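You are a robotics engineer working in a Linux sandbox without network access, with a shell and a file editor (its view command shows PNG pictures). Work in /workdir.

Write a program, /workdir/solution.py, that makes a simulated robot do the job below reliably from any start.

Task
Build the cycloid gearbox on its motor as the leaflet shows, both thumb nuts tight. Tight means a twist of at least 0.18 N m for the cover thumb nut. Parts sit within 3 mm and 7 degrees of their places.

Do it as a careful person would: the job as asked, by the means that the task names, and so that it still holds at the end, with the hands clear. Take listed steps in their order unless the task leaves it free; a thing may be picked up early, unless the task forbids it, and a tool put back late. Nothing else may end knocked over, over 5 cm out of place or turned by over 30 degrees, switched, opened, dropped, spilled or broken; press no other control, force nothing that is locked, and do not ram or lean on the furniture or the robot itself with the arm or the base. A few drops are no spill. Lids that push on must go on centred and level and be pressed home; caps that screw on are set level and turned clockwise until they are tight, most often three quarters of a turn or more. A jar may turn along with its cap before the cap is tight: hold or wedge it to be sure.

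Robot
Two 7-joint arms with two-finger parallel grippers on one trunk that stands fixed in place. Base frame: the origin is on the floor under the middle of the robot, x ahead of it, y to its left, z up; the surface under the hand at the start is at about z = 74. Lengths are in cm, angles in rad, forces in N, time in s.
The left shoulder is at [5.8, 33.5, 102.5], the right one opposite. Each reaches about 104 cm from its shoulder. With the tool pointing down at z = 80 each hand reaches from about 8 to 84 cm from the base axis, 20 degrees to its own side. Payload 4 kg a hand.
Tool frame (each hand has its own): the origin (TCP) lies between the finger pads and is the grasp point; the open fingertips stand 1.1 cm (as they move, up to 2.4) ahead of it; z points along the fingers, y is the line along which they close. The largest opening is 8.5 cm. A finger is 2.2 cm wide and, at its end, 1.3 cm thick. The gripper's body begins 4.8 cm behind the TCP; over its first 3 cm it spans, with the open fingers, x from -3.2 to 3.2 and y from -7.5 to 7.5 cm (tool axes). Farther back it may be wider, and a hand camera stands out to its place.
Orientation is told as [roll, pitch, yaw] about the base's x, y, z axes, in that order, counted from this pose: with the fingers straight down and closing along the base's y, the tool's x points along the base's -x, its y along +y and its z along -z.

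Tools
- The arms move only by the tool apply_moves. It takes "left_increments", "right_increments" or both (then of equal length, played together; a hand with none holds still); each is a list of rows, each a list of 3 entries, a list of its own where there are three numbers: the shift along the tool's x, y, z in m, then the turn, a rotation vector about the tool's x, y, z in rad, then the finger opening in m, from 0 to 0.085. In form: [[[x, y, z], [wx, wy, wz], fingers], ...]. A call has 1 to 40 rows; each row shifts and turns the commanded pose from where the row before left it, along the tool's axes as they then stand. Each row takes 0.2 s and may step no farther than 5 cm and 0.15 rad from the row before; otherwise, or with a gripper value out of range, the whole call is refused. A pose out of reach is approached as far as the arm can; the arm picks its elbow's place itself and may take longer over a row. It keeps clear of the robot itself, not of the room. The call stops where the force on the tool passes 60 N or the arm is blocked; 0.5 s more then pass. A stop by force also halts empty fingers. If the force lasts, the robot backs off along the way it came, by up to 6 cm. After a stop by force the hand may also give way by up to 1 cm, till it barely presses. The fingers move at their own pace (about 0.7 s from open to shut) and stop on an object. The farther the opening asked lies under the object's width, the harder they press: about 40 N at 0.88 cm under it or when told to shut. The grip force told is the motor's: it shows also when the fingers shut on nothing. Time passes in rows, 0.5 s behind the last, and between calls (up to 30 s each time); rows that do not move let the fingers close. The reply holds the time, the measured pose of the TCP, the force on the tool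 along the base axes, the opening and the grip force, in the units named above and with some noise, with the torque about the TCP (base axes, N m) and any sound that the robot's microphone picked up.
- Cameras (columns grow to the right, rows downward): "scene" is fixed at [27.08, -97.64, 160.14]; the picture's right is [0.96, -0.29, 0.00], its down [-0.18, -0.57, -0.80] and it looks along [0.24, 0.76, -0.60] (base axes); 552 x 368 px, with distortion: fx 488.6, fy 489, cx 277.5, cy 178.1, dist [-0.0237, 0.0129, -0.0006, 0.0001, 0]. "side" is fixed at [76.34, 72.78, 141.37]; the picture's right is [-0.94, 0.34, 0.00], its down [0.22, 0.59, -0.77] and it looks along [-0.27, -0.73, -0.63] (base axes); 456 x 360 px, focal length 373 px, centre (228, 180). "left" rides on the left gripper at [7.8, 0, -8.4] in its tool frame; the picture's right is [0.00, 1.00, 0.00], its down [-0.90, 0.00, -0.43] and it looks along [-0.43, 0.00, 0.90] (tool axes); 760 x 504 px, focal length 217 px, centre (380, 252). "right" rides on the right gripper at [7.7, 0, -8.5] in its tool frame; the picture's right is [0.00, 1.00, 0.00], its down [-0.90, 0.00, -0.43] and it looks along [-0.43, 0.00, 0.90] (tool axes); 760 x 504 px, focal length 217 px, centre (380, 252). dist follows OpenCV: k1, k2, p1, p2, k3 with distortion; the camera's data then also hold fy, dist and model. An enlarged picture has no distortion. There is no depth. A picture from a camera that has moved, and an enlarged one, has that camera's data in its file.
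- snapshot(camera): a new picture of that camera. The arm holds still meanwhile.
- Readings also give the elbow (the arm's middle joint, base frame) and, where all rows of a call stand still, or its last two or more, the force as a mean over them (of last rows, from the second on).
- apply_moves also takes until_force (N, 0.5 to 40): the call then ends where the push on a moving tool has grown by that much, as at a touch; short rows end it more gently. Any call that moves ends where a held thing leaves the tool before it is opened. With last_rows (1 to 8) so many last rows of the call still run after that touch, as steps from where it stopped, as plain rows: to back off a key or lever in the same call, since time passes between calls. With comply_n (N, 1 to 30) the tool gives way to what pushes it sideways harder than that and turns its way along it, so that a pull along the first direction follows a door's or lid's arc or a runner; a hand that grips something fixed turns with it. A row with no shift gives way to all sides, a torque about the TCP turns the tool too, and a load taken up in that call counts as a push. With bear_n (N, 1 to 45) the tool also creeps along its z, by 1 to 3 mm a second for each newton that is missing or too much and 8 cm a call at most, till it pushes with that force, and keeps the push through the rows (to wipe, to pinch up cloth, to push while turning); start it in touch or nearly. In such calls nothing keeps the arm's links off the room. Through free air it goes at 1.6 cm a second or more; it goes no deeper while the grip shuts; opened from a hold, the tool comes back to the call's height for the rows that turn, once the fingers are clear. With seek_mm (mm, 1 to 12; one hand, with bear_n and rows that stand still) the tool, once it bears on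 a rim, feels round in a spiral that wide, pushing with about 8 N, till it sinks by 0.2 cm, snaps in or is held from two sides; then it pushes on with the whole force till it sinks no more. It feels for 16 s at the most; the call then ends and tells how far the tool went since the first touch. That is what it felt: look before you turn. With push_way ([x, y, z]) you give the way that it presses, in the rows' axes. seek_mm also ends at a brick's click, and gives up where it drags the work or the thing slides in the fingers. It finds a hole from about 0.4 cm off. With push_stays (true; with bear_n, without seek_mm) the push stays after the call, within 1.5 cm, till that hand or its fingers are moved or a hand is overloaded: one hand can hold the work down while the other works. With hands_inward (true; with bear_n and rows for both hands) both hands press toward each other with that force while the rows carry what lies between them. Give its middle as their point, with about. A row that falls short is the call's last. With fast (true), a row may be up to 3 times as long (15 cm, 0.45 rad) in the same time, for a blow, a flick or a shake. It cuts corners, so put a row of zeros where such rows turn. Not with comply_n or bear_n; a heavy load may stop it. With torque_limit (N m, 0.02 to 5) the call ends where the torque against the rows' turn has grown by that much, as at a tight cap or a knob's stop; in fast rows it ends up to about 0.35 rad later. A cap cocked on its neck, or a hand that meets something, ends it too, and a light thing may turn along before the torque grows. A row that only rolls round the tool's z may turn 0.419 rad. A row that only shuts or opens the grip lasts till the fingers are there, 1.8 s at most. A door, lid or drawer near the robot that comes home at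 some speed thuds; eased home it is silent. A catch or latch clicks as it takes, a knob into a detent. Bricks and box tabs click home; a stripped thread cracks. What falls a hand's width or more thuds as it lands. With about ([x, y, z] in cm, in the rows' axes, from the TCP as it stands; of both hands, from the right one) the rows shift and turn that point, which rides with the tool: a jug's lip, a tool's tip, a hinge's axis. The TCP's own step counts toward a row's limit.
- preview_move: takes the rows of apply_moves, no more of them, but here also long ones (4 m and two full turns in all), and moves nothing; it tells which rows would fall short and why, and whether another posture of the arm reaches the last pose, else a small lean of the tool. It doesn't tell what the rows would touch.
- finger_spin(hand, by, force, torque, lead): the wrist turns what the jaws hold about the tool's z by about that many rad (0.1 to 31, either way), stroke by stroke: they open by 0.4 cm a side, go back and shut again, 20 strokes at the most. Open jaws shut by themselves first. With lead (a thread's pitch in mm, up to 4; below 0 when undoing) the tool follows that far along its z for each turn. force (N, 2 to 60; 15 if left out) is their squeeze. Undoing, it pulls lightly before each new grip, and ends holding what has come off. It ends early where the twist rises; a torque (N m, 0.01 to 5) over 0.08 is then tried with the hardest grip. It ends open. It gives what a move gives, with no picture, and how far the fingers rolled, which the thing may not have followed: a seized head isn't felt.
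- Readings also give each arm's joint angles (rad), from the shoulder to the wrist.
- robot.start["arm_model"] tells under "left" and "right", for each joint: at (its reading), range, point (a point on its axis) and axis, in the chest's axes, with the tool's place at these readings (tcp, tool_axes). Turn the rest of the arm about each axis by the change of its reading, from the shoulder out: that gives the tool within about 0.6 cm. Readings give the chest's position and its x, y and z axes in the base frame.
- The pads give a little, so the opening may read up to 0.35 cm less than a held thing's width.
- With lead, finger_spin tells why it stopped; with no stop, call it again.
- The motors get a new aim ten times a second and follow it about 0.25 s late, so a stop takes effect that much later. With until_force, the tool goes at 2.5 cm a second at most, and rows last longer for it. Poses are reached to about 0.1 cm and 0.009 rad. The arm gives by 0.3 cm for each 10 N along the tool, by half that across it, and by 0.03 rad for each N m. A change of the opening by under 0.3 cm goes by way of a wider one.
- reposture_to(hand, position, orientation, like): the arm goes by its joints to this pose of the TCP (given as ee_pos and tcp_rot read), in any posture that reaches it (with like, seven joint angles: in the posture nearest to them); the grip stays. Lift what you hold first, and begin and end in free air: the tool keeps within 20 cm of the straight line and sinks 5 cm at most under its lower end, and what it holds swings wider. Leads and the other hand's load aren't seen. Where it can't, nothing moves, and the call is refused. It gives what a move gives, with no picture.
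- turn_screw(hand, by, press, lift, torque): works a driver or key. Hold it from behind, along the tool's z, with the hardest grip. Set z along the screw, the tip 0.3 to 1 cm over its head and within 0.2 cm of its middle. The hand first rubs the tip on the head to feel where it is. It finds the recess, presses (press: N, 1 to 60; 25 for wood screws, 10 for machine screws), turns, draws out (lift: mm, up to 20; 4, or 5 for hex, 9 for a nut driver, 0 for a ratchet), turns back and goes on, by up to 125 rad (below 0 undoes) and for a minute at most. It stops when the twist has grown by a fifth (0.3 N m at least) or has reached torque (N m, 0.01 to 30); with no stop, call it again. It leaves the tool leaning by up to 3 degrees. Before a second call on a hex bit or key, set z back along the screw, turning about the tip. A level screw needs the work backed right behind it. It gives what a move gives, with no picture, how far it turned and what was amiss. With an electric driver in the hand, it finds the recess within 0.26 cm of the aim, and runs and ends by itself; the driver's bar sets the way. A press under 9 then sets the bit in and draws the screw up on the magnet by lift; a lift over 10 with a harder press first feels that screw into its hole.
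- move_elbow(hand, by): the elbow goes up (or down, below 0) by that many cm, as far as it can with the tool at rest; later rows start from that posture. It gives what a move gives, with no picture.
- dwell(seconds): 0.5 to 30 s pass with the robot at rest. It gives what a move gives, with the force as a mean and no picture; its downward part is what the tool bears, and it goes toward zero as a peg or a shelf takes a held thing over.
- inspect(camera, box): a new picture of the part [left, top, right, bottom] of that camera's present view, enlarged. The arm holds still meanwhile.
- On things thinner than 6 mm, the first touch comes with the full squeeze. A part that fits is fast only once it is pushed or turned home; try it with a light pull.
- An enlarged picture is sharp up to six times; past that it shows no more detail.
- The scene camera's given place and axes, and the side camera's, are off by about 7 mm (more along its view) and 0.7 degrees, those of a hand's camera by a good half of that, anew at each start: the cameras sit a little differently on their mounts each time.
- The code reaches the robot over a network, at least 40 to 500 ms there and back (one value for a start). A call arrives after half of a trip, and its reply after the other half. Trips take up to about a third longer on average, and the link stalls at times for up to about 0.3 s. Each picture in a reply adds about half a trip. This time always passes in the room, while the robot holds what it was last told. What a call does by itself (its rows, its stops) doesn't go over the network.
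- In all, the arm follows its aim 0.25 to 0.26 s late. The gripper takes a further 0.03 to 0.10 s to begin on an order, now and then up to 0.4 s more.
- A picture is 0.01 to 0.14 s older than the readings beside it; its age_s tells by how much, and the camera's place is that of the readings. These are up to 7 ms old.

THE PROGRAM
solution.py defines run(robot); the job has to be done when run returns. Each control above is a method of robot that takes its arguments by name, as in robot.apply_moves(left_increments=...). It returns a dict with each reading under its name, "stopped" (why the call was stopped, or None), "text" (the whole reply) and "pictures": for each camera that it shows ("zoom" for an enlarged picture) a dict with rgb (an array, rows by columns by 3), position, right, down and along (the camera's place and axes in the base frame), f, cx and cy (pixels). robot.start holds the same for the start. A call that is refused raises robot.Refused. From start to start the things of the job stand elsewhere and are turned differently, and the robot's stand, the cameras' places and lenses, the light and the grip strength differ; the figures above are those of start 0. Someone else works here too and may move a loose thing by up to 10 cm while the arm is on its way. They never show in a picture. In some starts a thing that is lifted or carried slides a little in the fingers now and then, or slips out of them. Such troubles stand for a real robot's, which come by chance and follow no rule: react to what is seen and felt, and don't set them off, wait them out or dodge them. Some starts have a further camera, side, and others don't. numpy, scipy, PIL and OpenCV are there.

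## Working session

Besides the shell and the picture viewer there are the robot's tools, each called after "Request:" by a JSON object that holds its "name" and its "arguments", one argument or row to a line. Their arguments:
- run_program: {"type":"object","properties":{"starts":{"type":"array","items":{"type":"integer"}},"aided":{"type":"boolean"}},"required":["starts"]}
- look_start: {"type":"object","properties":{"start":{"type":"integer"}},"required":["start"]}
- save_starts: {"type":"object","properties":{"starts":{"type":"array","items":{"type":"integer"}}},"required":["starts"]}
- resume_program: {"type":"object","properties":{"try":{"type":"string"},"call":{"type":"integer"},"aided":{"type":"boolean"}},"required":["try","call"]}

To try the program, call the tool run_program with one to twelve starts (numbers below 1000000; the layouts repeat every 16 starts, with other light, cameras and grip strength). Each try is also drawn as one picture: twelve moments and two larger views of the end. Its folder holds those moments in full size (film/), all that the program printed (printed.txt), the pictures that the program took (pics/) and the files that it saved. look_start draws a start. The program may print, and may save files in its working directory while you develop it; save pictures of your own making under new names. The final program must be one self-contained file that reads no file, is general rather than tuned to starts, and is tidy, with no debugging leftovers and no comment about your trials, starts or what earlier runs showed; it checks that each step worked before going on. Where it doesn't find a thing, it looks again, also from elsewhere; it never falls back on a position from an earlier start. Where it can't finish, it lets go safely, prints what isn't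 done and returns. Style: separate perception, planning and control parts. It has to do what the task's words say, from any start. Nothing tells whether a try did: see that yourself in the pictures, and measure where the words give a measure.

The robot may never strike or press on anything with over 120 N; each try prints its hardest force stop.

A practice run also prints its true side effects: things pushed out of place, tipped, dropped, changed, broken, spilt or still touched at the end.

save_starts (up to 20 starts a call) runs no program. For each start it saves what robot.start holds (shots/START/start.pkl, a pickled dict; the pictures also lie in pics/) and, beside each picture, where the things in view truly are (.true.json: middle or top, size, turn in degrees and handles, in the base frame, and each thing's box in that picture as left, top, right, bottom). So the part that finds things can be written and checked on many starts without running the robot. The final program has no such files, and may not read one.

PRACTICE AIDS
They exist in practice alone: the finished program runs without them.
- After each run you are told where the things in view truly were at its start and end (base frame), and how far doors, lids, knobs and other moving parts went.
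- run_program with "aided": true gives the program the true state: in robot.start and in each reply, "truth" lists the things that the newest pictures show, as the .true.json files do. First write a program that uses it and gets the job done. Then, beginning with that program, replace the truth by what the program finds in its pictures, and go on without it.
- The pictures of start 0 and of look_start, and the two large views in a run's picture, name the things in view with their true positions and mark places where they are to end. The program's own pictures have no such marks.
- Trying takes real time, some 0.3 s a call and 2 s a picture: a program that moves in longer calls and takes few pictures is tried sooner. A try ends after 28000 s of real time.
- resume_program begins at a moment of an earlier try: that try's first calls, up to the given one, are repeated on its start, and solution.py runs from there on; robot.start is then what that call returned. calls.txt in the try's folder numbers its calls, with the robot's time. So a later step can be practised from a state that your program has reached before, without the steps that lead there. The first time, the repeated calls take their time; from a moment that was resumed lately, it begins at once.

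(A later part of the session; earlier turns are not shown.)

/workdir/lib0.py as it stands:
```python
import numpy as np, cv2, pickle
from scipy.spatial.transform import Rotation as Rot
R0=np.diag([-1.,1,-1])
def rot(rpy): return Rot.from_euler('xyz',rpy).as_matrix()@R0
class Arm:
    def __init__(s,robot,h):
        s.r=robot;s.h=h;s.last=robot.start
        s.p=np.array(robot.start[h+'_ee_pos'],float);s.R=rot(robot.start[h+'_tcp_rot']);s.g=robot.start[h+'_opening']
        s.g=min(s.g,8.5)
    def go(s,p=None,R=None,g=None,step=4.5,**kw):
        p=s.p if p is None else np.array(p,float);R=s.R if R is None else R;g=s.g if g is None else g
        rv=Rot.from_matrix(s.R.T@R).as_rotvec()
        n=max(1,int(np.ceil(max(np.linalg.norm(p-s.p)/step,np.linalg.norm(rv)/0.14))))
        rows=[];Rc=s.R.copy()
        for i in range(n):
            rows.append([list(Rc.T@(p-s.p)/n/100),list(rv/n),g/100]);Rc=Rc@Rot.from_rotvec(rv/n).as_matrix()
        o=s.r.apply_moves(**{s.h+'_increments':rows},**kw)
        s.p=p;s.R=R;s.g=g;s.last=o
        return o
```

View /workdir/runs/002_start0/film.png

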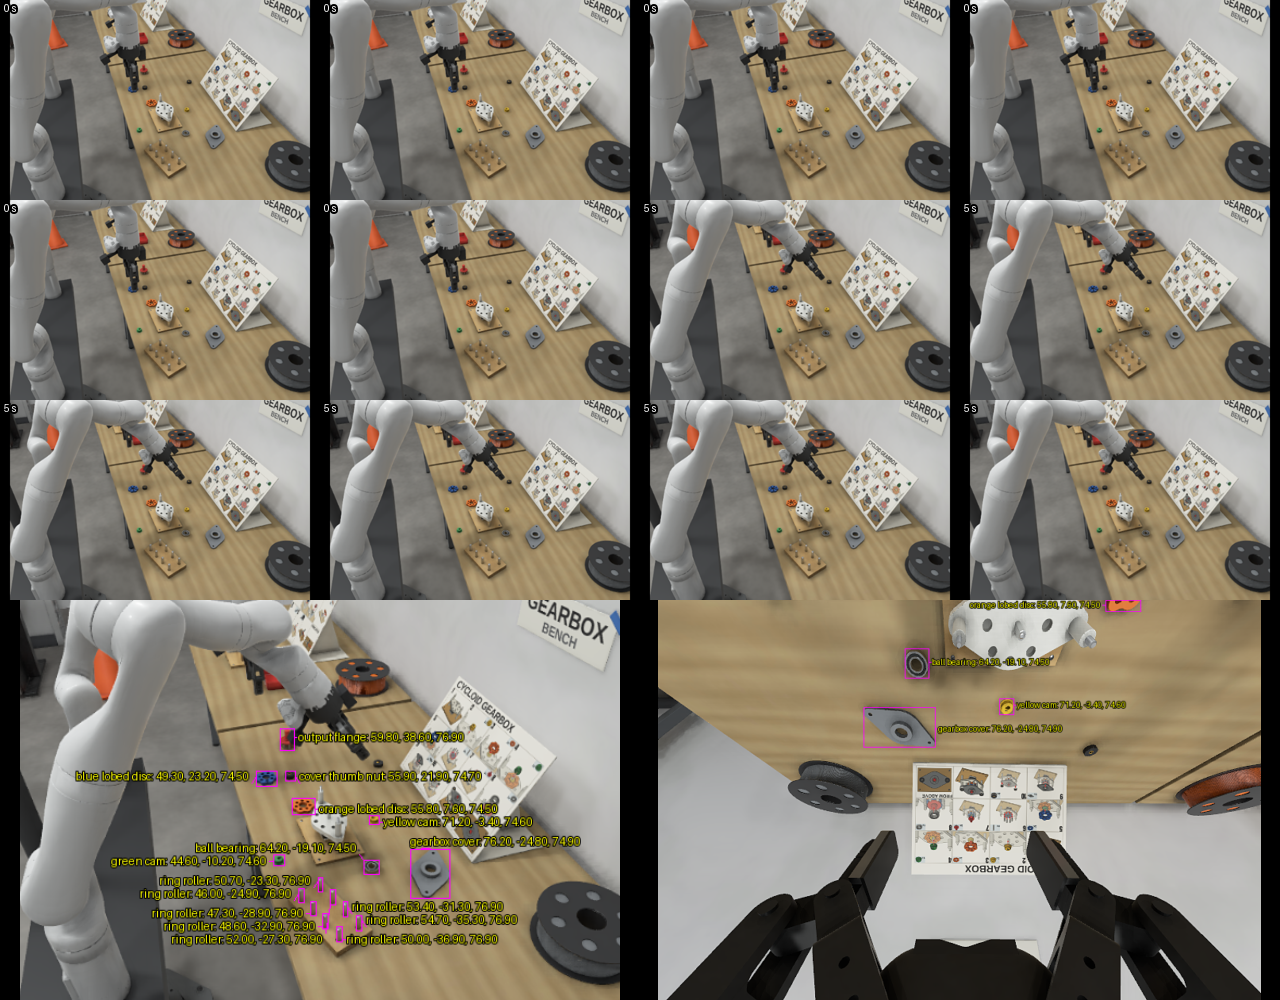

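```bash
cd /workdir; cat lib0.py > solution.py; cat >> solution.py <<'EOF'
def save(name,pic):
    cv2.imwrite(name+'.png',pic['rgb'][::-1,::-1,::-1]); pickle.dump(pic,open(name+'.pkl','wb'))
def run(robot):
    a=Arm(robot,'right')
    o=a.go([62,-8,108],rot([0,-0.6,0]))
    o=a.go([82,-7,107],rot([0,-0.8,0]))
    print(o['text'])
    o=robot.snapshot(camera='right');print(o['text'])
    save('leaf',o['pictures']['right'])
    for j in range(3):
      for i in range(4):
        x=200+i*90;y=60+j*85
        o=robot.inspect(camera='right',box=[x,y,x+126,y+84]);
        save('leafz%d%d'%(j,i),o['pictures']['zoom'])
EOF
```

```text
(no output)
```

Request:
{"name": "run_program", "arguments": {
  "starts": [0]
}}

```text
start 0: the program ran to its end; ended at 10 s after 15 calls; force stops 0; side effects: none; picture: runs/003_start0/film.png
truly, at the start (base frame, cm): yellow cam middle [71.2, -3.4, 74.6], turned -17.0 degrees; orange lobed disc middle [55.8, 7.6, 74.5], turned -151.0 degrees; green cam middle [44.6, -10.2, 74.6], turned -2.0 degrees; blue lobed disc middle [49.3, 23.2, 74.5], turned -172.0 degrees; ring roller middle [46.0, -24.9, 76.9], turned -71.0 degrees; ring roller middle [47.3, -28.9, 76.9], turned -71.0 degrees; ring roller middle [48.6, -32.9, 76.9], turned -71.0 degrees; ring roller middle [50.0, -36.9, 76.9], turned -71.0 degrees; ring roller middle [50.7, -23.3, 76.9], turned -71.0 degrees; ring roller middle [52.0, -27.3, 76.9], turned -71.0 degrees; ring roller middle [53.4, -31.3, 76.9], turned -71.0 degrees; ring roller middle [54.7, -35.3, 76.9], turned -71.0 degrees; output flange middle [59.8, 38.6, 76.9], turned 89.0 degrees; ball bearing middle [64.2, -19.1, 74.5], turned -109.0 degrees; gearbox cover middle [76.2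, -24.8, 74.9], turned 56.0 degrees; cover thumb nut middle [55.9, 21.9, 74.7], turned 172.0 degrees
truly, at the end (base frame, cm): yellow cam middle [71.2, -3.4, 74.6], turned -17.0 degrees; orange lobed disc middle [55.8, 7.6, 74.5], turned -151.0 degrees; green cam middle [44.6, -10.2, 74.6], turned -2.0 degrees; blue lobed disc middle [49.3, 23.2, 74.5], turned -172.0 degrees; ring roller middle [46.0, -24.9, 76.9], turned -71.0 degrees; ring roller middle [47.3, -28.9, 76.9], turned -71.0 degrees; ring roller middle [48.6, -32.9, 76.9], turned -71.0 degrees; ring roller middle [50.0, -36.9, 76.9], turned -71.0 degrees; ring roller middle [50.7, -23.3, 76.9], turned -71.0 degrees; ring roller middle [52.0, -27.3, 76.9], turned -71.0 degrees; ring roller middle [53.4, -31.3, 76.9], turned -71.0 degrees; ring roller middle [54.7, -35.3, 76.9], turned -71.0 degrees; output flange middle [59.8, 38.6, 76.9], turned 89.0 degrees; ball bearing middle [64.2, -19.1, 74.5], turned -109.0 degrees; gearbox cover middle [76.2, -24.8, 74.9], turned 56.0 degrees; cover thumb nut middle [55.9, 21.9, 74.7], turned 172.0 degrees
clock: 3.9
left_ee_pos: [48.66, 24.19, 103.36]
left_tcp_rot: [0.0, 0.0, 0.0]
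left_contact_force: [0.1, 0.2, 0.8]
left_wrist_torque: [-0.01, 0.01, -0.04]
left_opening: 8.51
left_grip_force: 0.1
left_joint angles: [-0.342, 0.433, -0.82, 1.492, 0.319, 1.354, 2.641]
left_elbow: [22.25, 39.36, 140.9]
right_ee_pos: [81.78, -7.0, 107.24]
right_tcp_rot: [0.0, -0.793, 0.0]
right_contact_force: [0.2, 0.0, 0.1]
right_wrist_torque: [-0.03, 0.01, -0.05]
right_opening: 8.52
right_grip_force: 0.1
right_joint angles: [0.171, 0.843, -0.717, 0.942, 1.134, 0.96, 2.189]
right_elbow: [36.82, -28.34, 130.86]
right joints allow a turn about the tool's z of: [6.109, -0.873]
chest position: [-0.02, 0.0, 102.47]
chest axes: [[1.0, 0.0, 0.0001], [0.0, 1.0, 0.0], [-0.0001, 0.0, 1.0]]
taken
```

View /workdir/runs/003_start0/leaf.png

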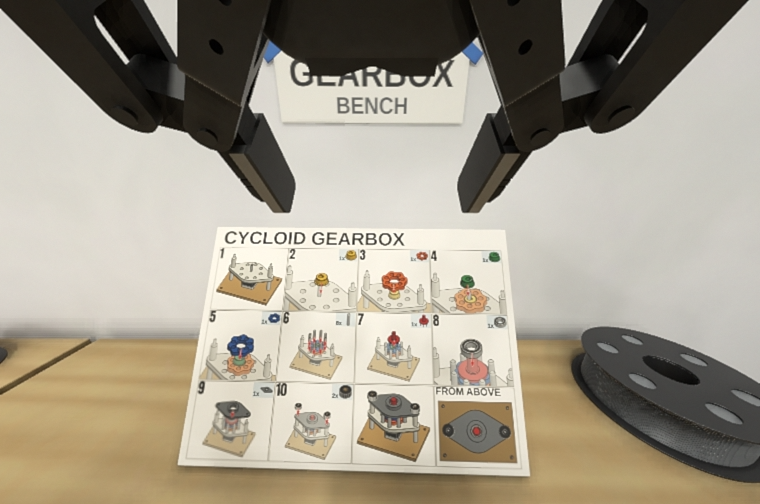

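```bash
cd /workdir; cat lib0.py > solution.py; cat >> solution.py <<'EOF'
def save(name,pic):
    cv2.imwrite(name+'.png',pic['rgb'][::-1,::-1,::-1]); pickle.dump(pic,open(name+'.pkl','wb'))
def run(robot):
    a=Arm(robot,'right')
    o=a.go([62,-8,108],rot([0,-0.6,0]))
    o=a.go([82,-7,107],rot([0,-0.8,0]))
    C=[[(250,280),(322,280),(395,280),(468,280)],[(240,345),(318,345),(395,347),(473,350)],[(230,420),(313,420),(395,423),(478,425)]]
    for j in range(3):
      for i in range(4):
        x=760-C[j][i][0];y=504-C[j][i][1]
        o=robot.inspect(camera='right',box=[x-63,y-42,x+63,y+42]);
        save('leafz%d%d'%(j,i),o['pictures']['zoom'])
EOF
```

```text
(no output)
```

Request:
{"name": "run_program", "arguments": {
  "starts": [0]
}}

```text
start 0: the program ran to its end; ended at 11 s after 14 calls; force stops 0; side effects: none; picture: runs/004_start0/film.png
truly, at the start (base frame, cm): yellow cam middle [71.2, -3.4, 74.6], turned -17.0 degrees; orange lobed disc middle [55.8, 7.6, 74.5], turned -151.0 degrees; green cam middle [44.6, -10.2, 74.6], turned -2.0 degrees; blue lobed disc middle [49.3, 23.2, 74.5], turned -172.0 degrees; ring roller middle [46.0, -24.9, 76.9], turned -71.0 degrees; ring roller middle [47.3, -28.9, 76.9], turned -71.0 degrees; ring roller middle [48.6, -32.9, 76.9], turned -71.0 degrees; ring roller middle [50.0, -36.9, 76.9], turned -71.0 degrees; ring roller middle [50.7, -23.3, 76.9], turned -71.0 degrees; ring roller middle [52.0, -27.3, 76.9], turned -71.0 degrees; ring roller middle [53.4, -31.3, 76.9], turned -71.0 degrees; ring roller middle [54.7, -35.3, 76.9], turned -71.0 degrees; output flange middle [59.8, 38.6, 76.9], turned 89.0 degrees; ball bearing middle [64.2, -19.1, 74.5], turned -109.0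 degrees; gearbox cover middle [76.2, -24.8, 74.9], turned 56.0 degrees; cover thumb nut middle [55.9, 21.9, 74.7], turned 172.0 degrees
truly, at the end (base frame, cm): yellow cam middle [71.2, -3.4, 74.6], turned -17.0 degrees; orange lobed disc middle [55.8, 7.6, 74.5], turned -151.0 degrees; green cam middle [44.6, -10.2, 74.6], turned -2.0 degrees; blue lobed disc middle [49.3, 23.2, 74.5], turned -172.0 degrees; ring roller middle [46.0, -24.9, 76.9], turned -71.0 degrees; ring roller middle [47.3, -28.9, 76.9], turned -71.0 degrees; ring roller middle [48.6, -32.9, 76.9], turned -71.0 degrees; ring roller middle [50.0, -36.9, 76.9], turned -71.0 degrees; ring roller middle [50.7, -23.3, 76.9], turned -71.0 degrees; ring roller middle [52.0, -27.3, 76.9], turned -71.0 degrees; ring roller middle [53.4, -31.3, 76.9], turned -71.0 degrees; ring roller middle [54.7, -35.3, 76.9], turned -71.0 degrees; output flange middle [59.8, 38.6, 76.9], turned 89.0 degrees; ball bearing middle [64.2, -19.1, 74.5], turned -109.0 degrees; gearbox cover middle [76.2, -24.8, 74.9], turned 56.0 degrees; cover thumb nut middle [55.9, 21.9, 74.7], turned 172.0 degrees
```

```bash
cd /workdir; python3 -c "
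import cv2,numpy as np
for j in range(3):
    ims=[cv2.resize(cv2.imread(f'runs/004_start0/leafz{j}{i}.png')[:,110:650],None,fx=1.3,fy=1.3,interpolation=cv2.INTER_CUBIC) for i in range(4)]
    cv2.imwrite(f'v/leaf{j}.png',np.vstack([np.hstack(ims[:2]),np.hstack(ims[2:])]))
"
```

```text
(no output)
```

View /workdir/v/leaf0.png

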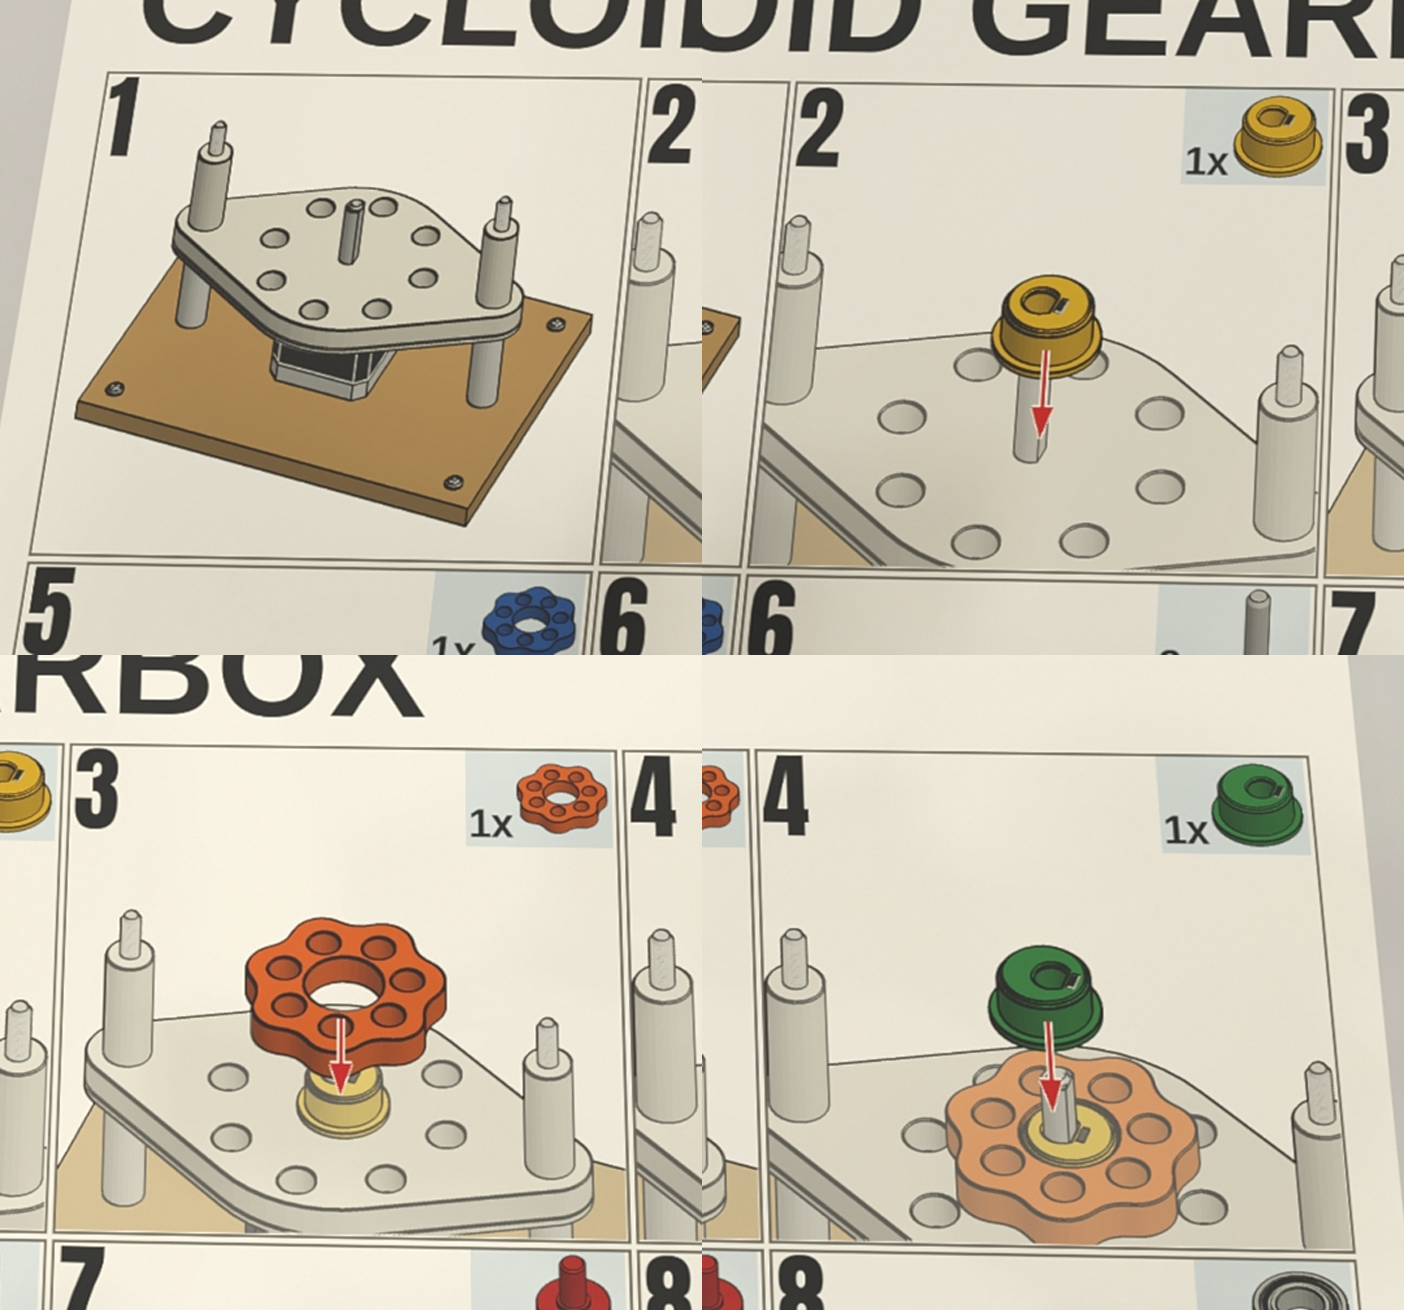

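View /workdir/v/leaf1.png

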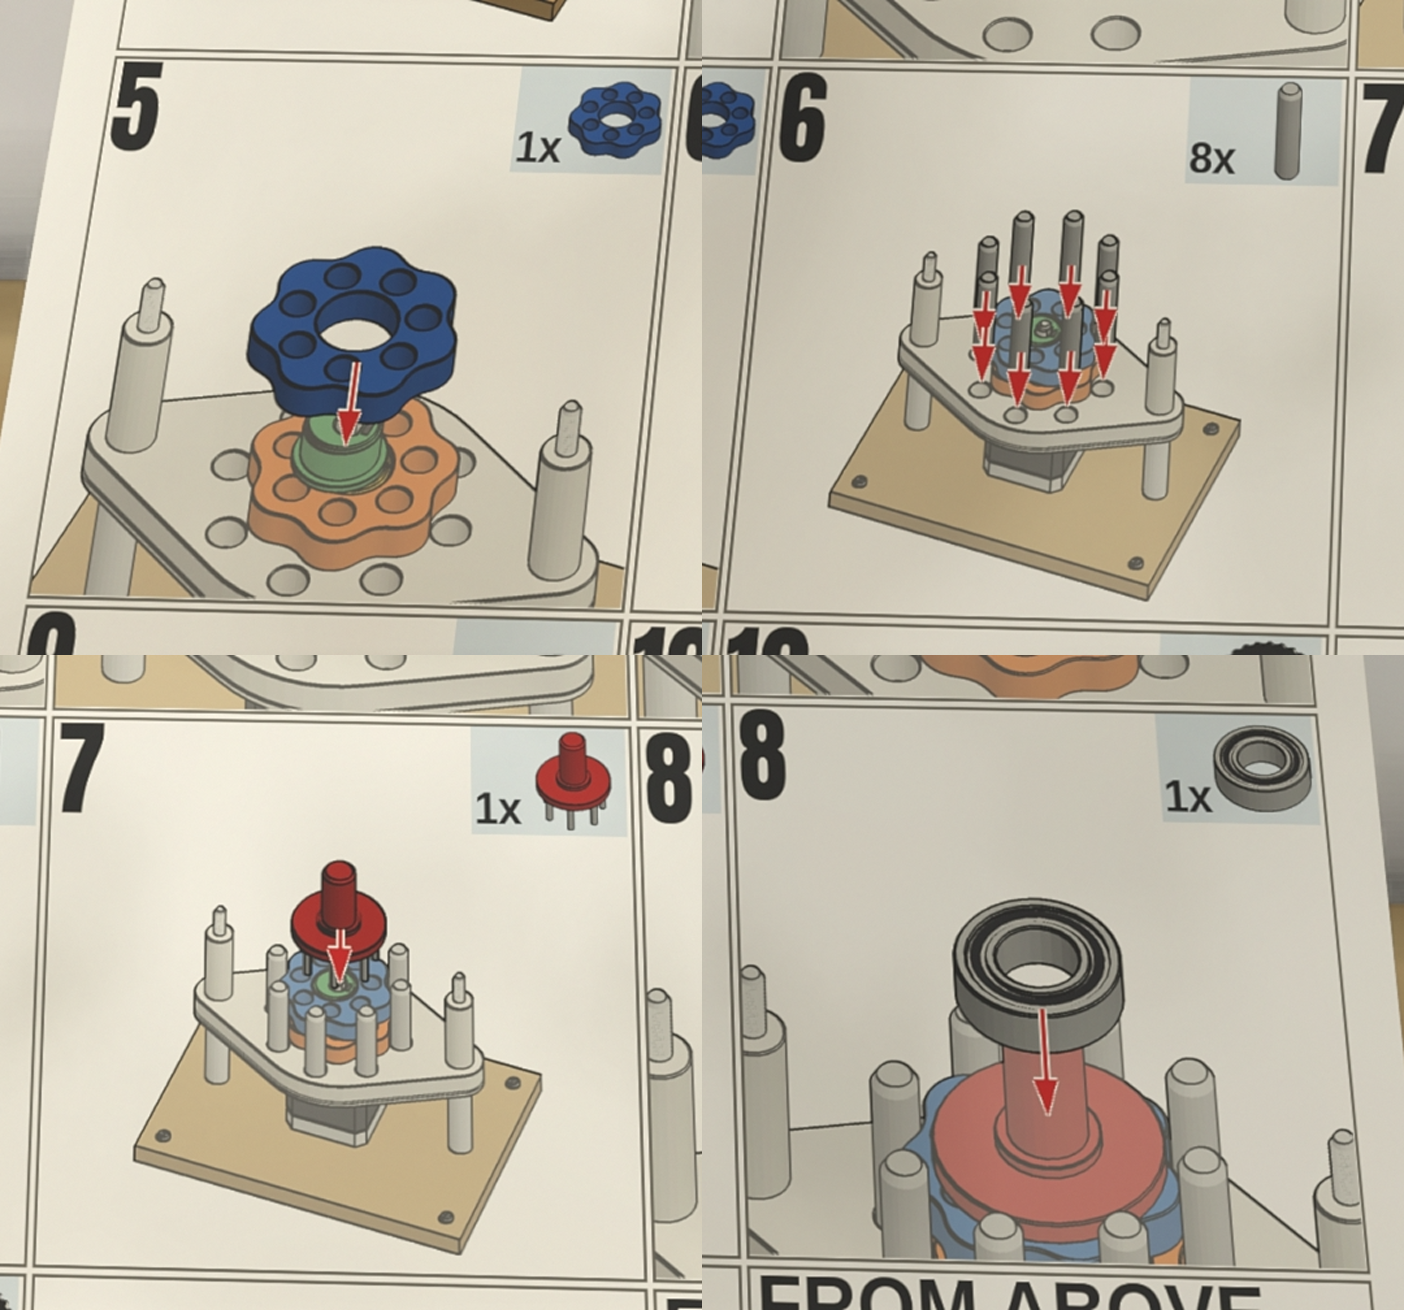

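View /workdir/v/leaf2.png

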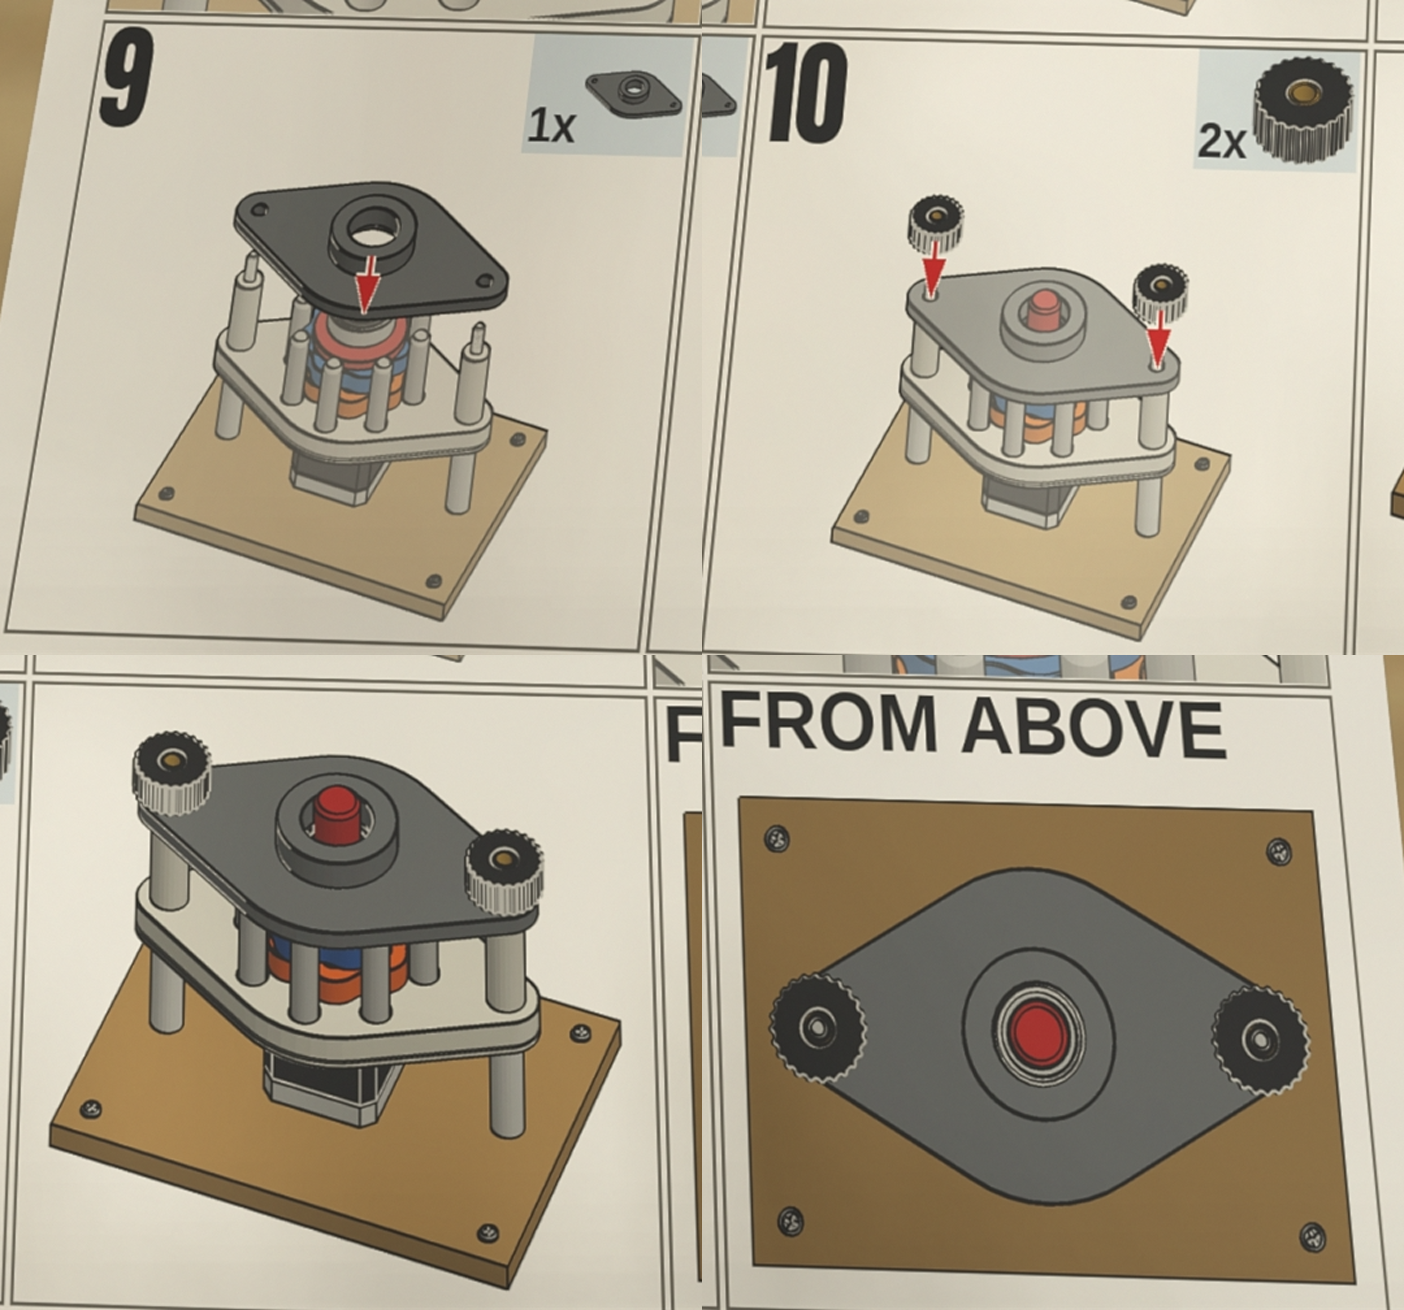

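```bash
cd /workdir; cat >> lib0.py <<'EOF'
def save(name,pic,o=None):
    cv2.imwrite(name+'.png',pic['rgb'][:,:,::-1]); 
    d=dict(pic)
    if o is not None: d['read']={k:v for k,v in o.items() if k not in('pictures',)}
    pickle.dump(d,open(name+'.pkl','wb'))
def proj(c,P):
    d=np.asarray(P,float)-c['position'];z=d@c['along']
    return np.stack([c['cx']+c['f']*(d@c['right'])/z,c['cy']+c['f']*(d@c['down'])/z],-1)
CAM=np.array([7.75,0,-8.45]);CR=np.array([[0,1,0],[-.9034,0,-.4287],[-.4287,0,.9034]])
def camof(a):
    o=a.last;p=np.array(o[a.h+'_ee_pos']);R=rot(o[a.h+'_tcp_rot'])
    return dict(position=p+R@CAM,right=R@CR[0],down=R@CR[1],along=R@CR[2],f=217.4,cx=380,cy=252)
def zoom(a,P,name,z=6):
    u,v=proj(camof(a),P);w=380/z;h=252/z
    u=np.clip(u,w,760-w);v=np.clip(v,h,504-h)
    o=a.r.inspect(camera=a.h,box=[float(u-w),float(v-h),float(u+w),float(v+h)])
    save(name,o['pictures']['zoom'],a.last);return o['pictures']['zoom']
def over(a,P,h,yaw=0,back=0,g=None):
    R=rot([0,0,yaw]);p=np.array(P,float)+[0,0,h]-R@CAM+R@[back,0,0]
    return a.go(p,R,g)
EOF
cat lib0.py > solution.py; cat >> solution.py <<'EOF'
def run(robot):
    a=Arm(robot,'right');b=Arm(robot,'left')
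    b.go([40,45,108])
    H=[60,-7,80.5]
    a.go([60,-10,105])
    over(a,H,22);zoom(a,H,'h0',2.3)
    over(a,H,17);zoom(a,H,'h1',3.5);zoom(a,H,'h2',6)
    over(a,H,17,back=9);zoom(a,H,'h3',3.5);zoom(a,H,'h4',6)
    for n,P,h,z in [('yellow',[71.2,-3.4,74.6],17,6),('bear',[64.2,-19.1,74.5],17,6),('cover',[76.2,-24.8,74.9],19,2.5),('rack',[50.3,-30,77],19,2.2),('green',[44.6,-10.2,74.6],19,6),('orange',[55.8,7.6,74.5],14,4.5)]:
        a.go([a.p[0],a.p[1],95])
        over(a,P,30)
        over(a,P,h);zoom(a,P,n+'0',z)
        over(a,P,h+2,back=8);zoom(a,P,n+'1',z)
    a.go([a.p[0],a.p[1],100]);a.go([45,-30,105])
    a=b
    for n,P,h,z in [('blue',[49.3,23.2,74.5],14,4.5),('nut',[55.9,21.9,74.7],13,6),('flange',[59.8,38.6,76.9],15,4)]:
        a.go([a.p[0],a.p[1],95])
        over(a,P,30)
        over(a,P,h);zoom(a,P,n+'0',z)
        over(a,P,h,back=14 if n=='flange' else 8);zoom(a,P,n+'1',z)
EOF
```

```text
(no output)
```

Request:
{"name": "run_program", "arguments": {
  "starts": [0],
  "aided": true
}}

```text
start 0: the program ran to its end; ended at 87 s after 66 calls; force stops 0; side effects: none; picture: runs/005_start0/film.png
truly, at the start (base frame, cm): yellow cam middle [71.2, -3.4, 74.6], turned -17.0 degrees; orange lobed disc middle [55.8, 7.6, 74.5], turned -151.0 degrees; green cam middle [44.6, -10.2, 74.6], turned -2.0 degrees; blue lobed disc middle [49.3, 23.2, 74.5], turned -172.0 degrees; ring roller middle [46.0, -24.9, 76.9], turned -71.0 degrees; ring roller middle [47.3, -28.9, 76.9], turned -71.0 degrees; ring roller middle [48.6, -32.9, 76.9], turned -71.0 degrees; ring roller middle [50.0, -36.9, 76.9], turned -71.0 degrees; ring roller middle [50.7, -23.3, 76.9], turned -71.0 degrees; ring roller middle [52.0, -27.3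, 76.9], turned -71.0 degrees; ring roller middle [53.4, -31.3, 76.9], turned -71.0 degrees; ring roller middle [54.7, -35.3, 76.9], turned -71.0 degrees; output flange middle [59.8, 38.6, 76.9], turned 89.0 degrees; ball bearing middle [64.2, -19.1, 74.5], turned -109.0 degrees; gearbox cover middle [76.2, -24.8, 74.9], turned 56.0 degrees; cover thumb nut middle [55.9, 21.9, 74.7], turned 172.0 degrees
truly, at the end (base frame, cm): yellow cam middle [71.2, -3.4, 74.6], turned -17.0 degrees; orange lobed disc middle [55.8, 7.6, 74.5], turned -151.0 degrees; green cam middle [44.6, -10.2, 74.6], turned -2.0 degrees; blue lobed disc middle [49.3, 23.2, 74.5], turned -172.0 degrees; ring roller middle [46.0, -24.9, 76.9], turned -71.0 degrees; ring roller middle [47.3, -28.9, 76.9], turned -71.0 degrees; ring roller middle [48.6, -32.9, 76.9], turned -71.0 degrees; ring roller middle [50.0, -36.9, 76.9], turned -71.0 degrees; ring roller middle [50.7, -23.3, 76.9], turned -71.0 degrees; ring roller middle [52.0, -27.3, 76.9], turned -71.0 degrees; ring roller middle [53.4, -31.3, 76.9], turned -71.0 degrees; ring roller middle [54.7, -35.3, 76.9], turned -71.0 degrees; output flange middle [59.8, 38.6, 76.9], turned 89.0 degrees; ball bearing middle [64.2, -19.1, 74.5], turned -109.0 degrees; gearbox cover middle [76.2, -24.8, 74.9], turned 56.0 degrees; cover thumb nut middle [55.9, 21.9, 74.7], turned 172.0 degrees
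```

```bash
cd /workdir; cat > mos.py <<'EOF'
import cv2,numpy as np,sys
def mos(files,out,cols=2,s=1.0):
    ims=[cv2.imread(f) if isinstance(f,str) else f for f in files]
    ims=[cv2.resize(i,None,fx=s,fy=s,interpolation=cv2.INTER_AREA if s<1 else cv2.INTER_CUBIC) for i in ims]
    H=max(i.shape[0] for i in ims);W=max(i.shape[1] for i in ims)
    ims=[cv2.copyMakeBorder(i,0,H-i.shape[0],0,W-i.shape[1],0) for i in ims]
    while len(ims)%cols: ims.append(ims[0]*0)
    cv2.imwrite(out,np.vstack([np.hstack(ims[r:r+cols]) for r in range(0,len(ims),cols)]))
if __name__=='__main__':
    mos(sys.argv[4:],sys.argv[1],int(sys.argv[2]),float(sys.argv[3]))
EOF
R=runs/005_start0; python3 mos.py v/a.png 2 1 $R/h[0-4].png $R/rack1.png;  python3 mos.py v/b.png 2 1 $R/{yellow,green,orange}[01].png; python3 mos.py v/c.png 2 0.9 $R/{bear,cover,nut,flange}[01].png
```

```text
(no output)
```

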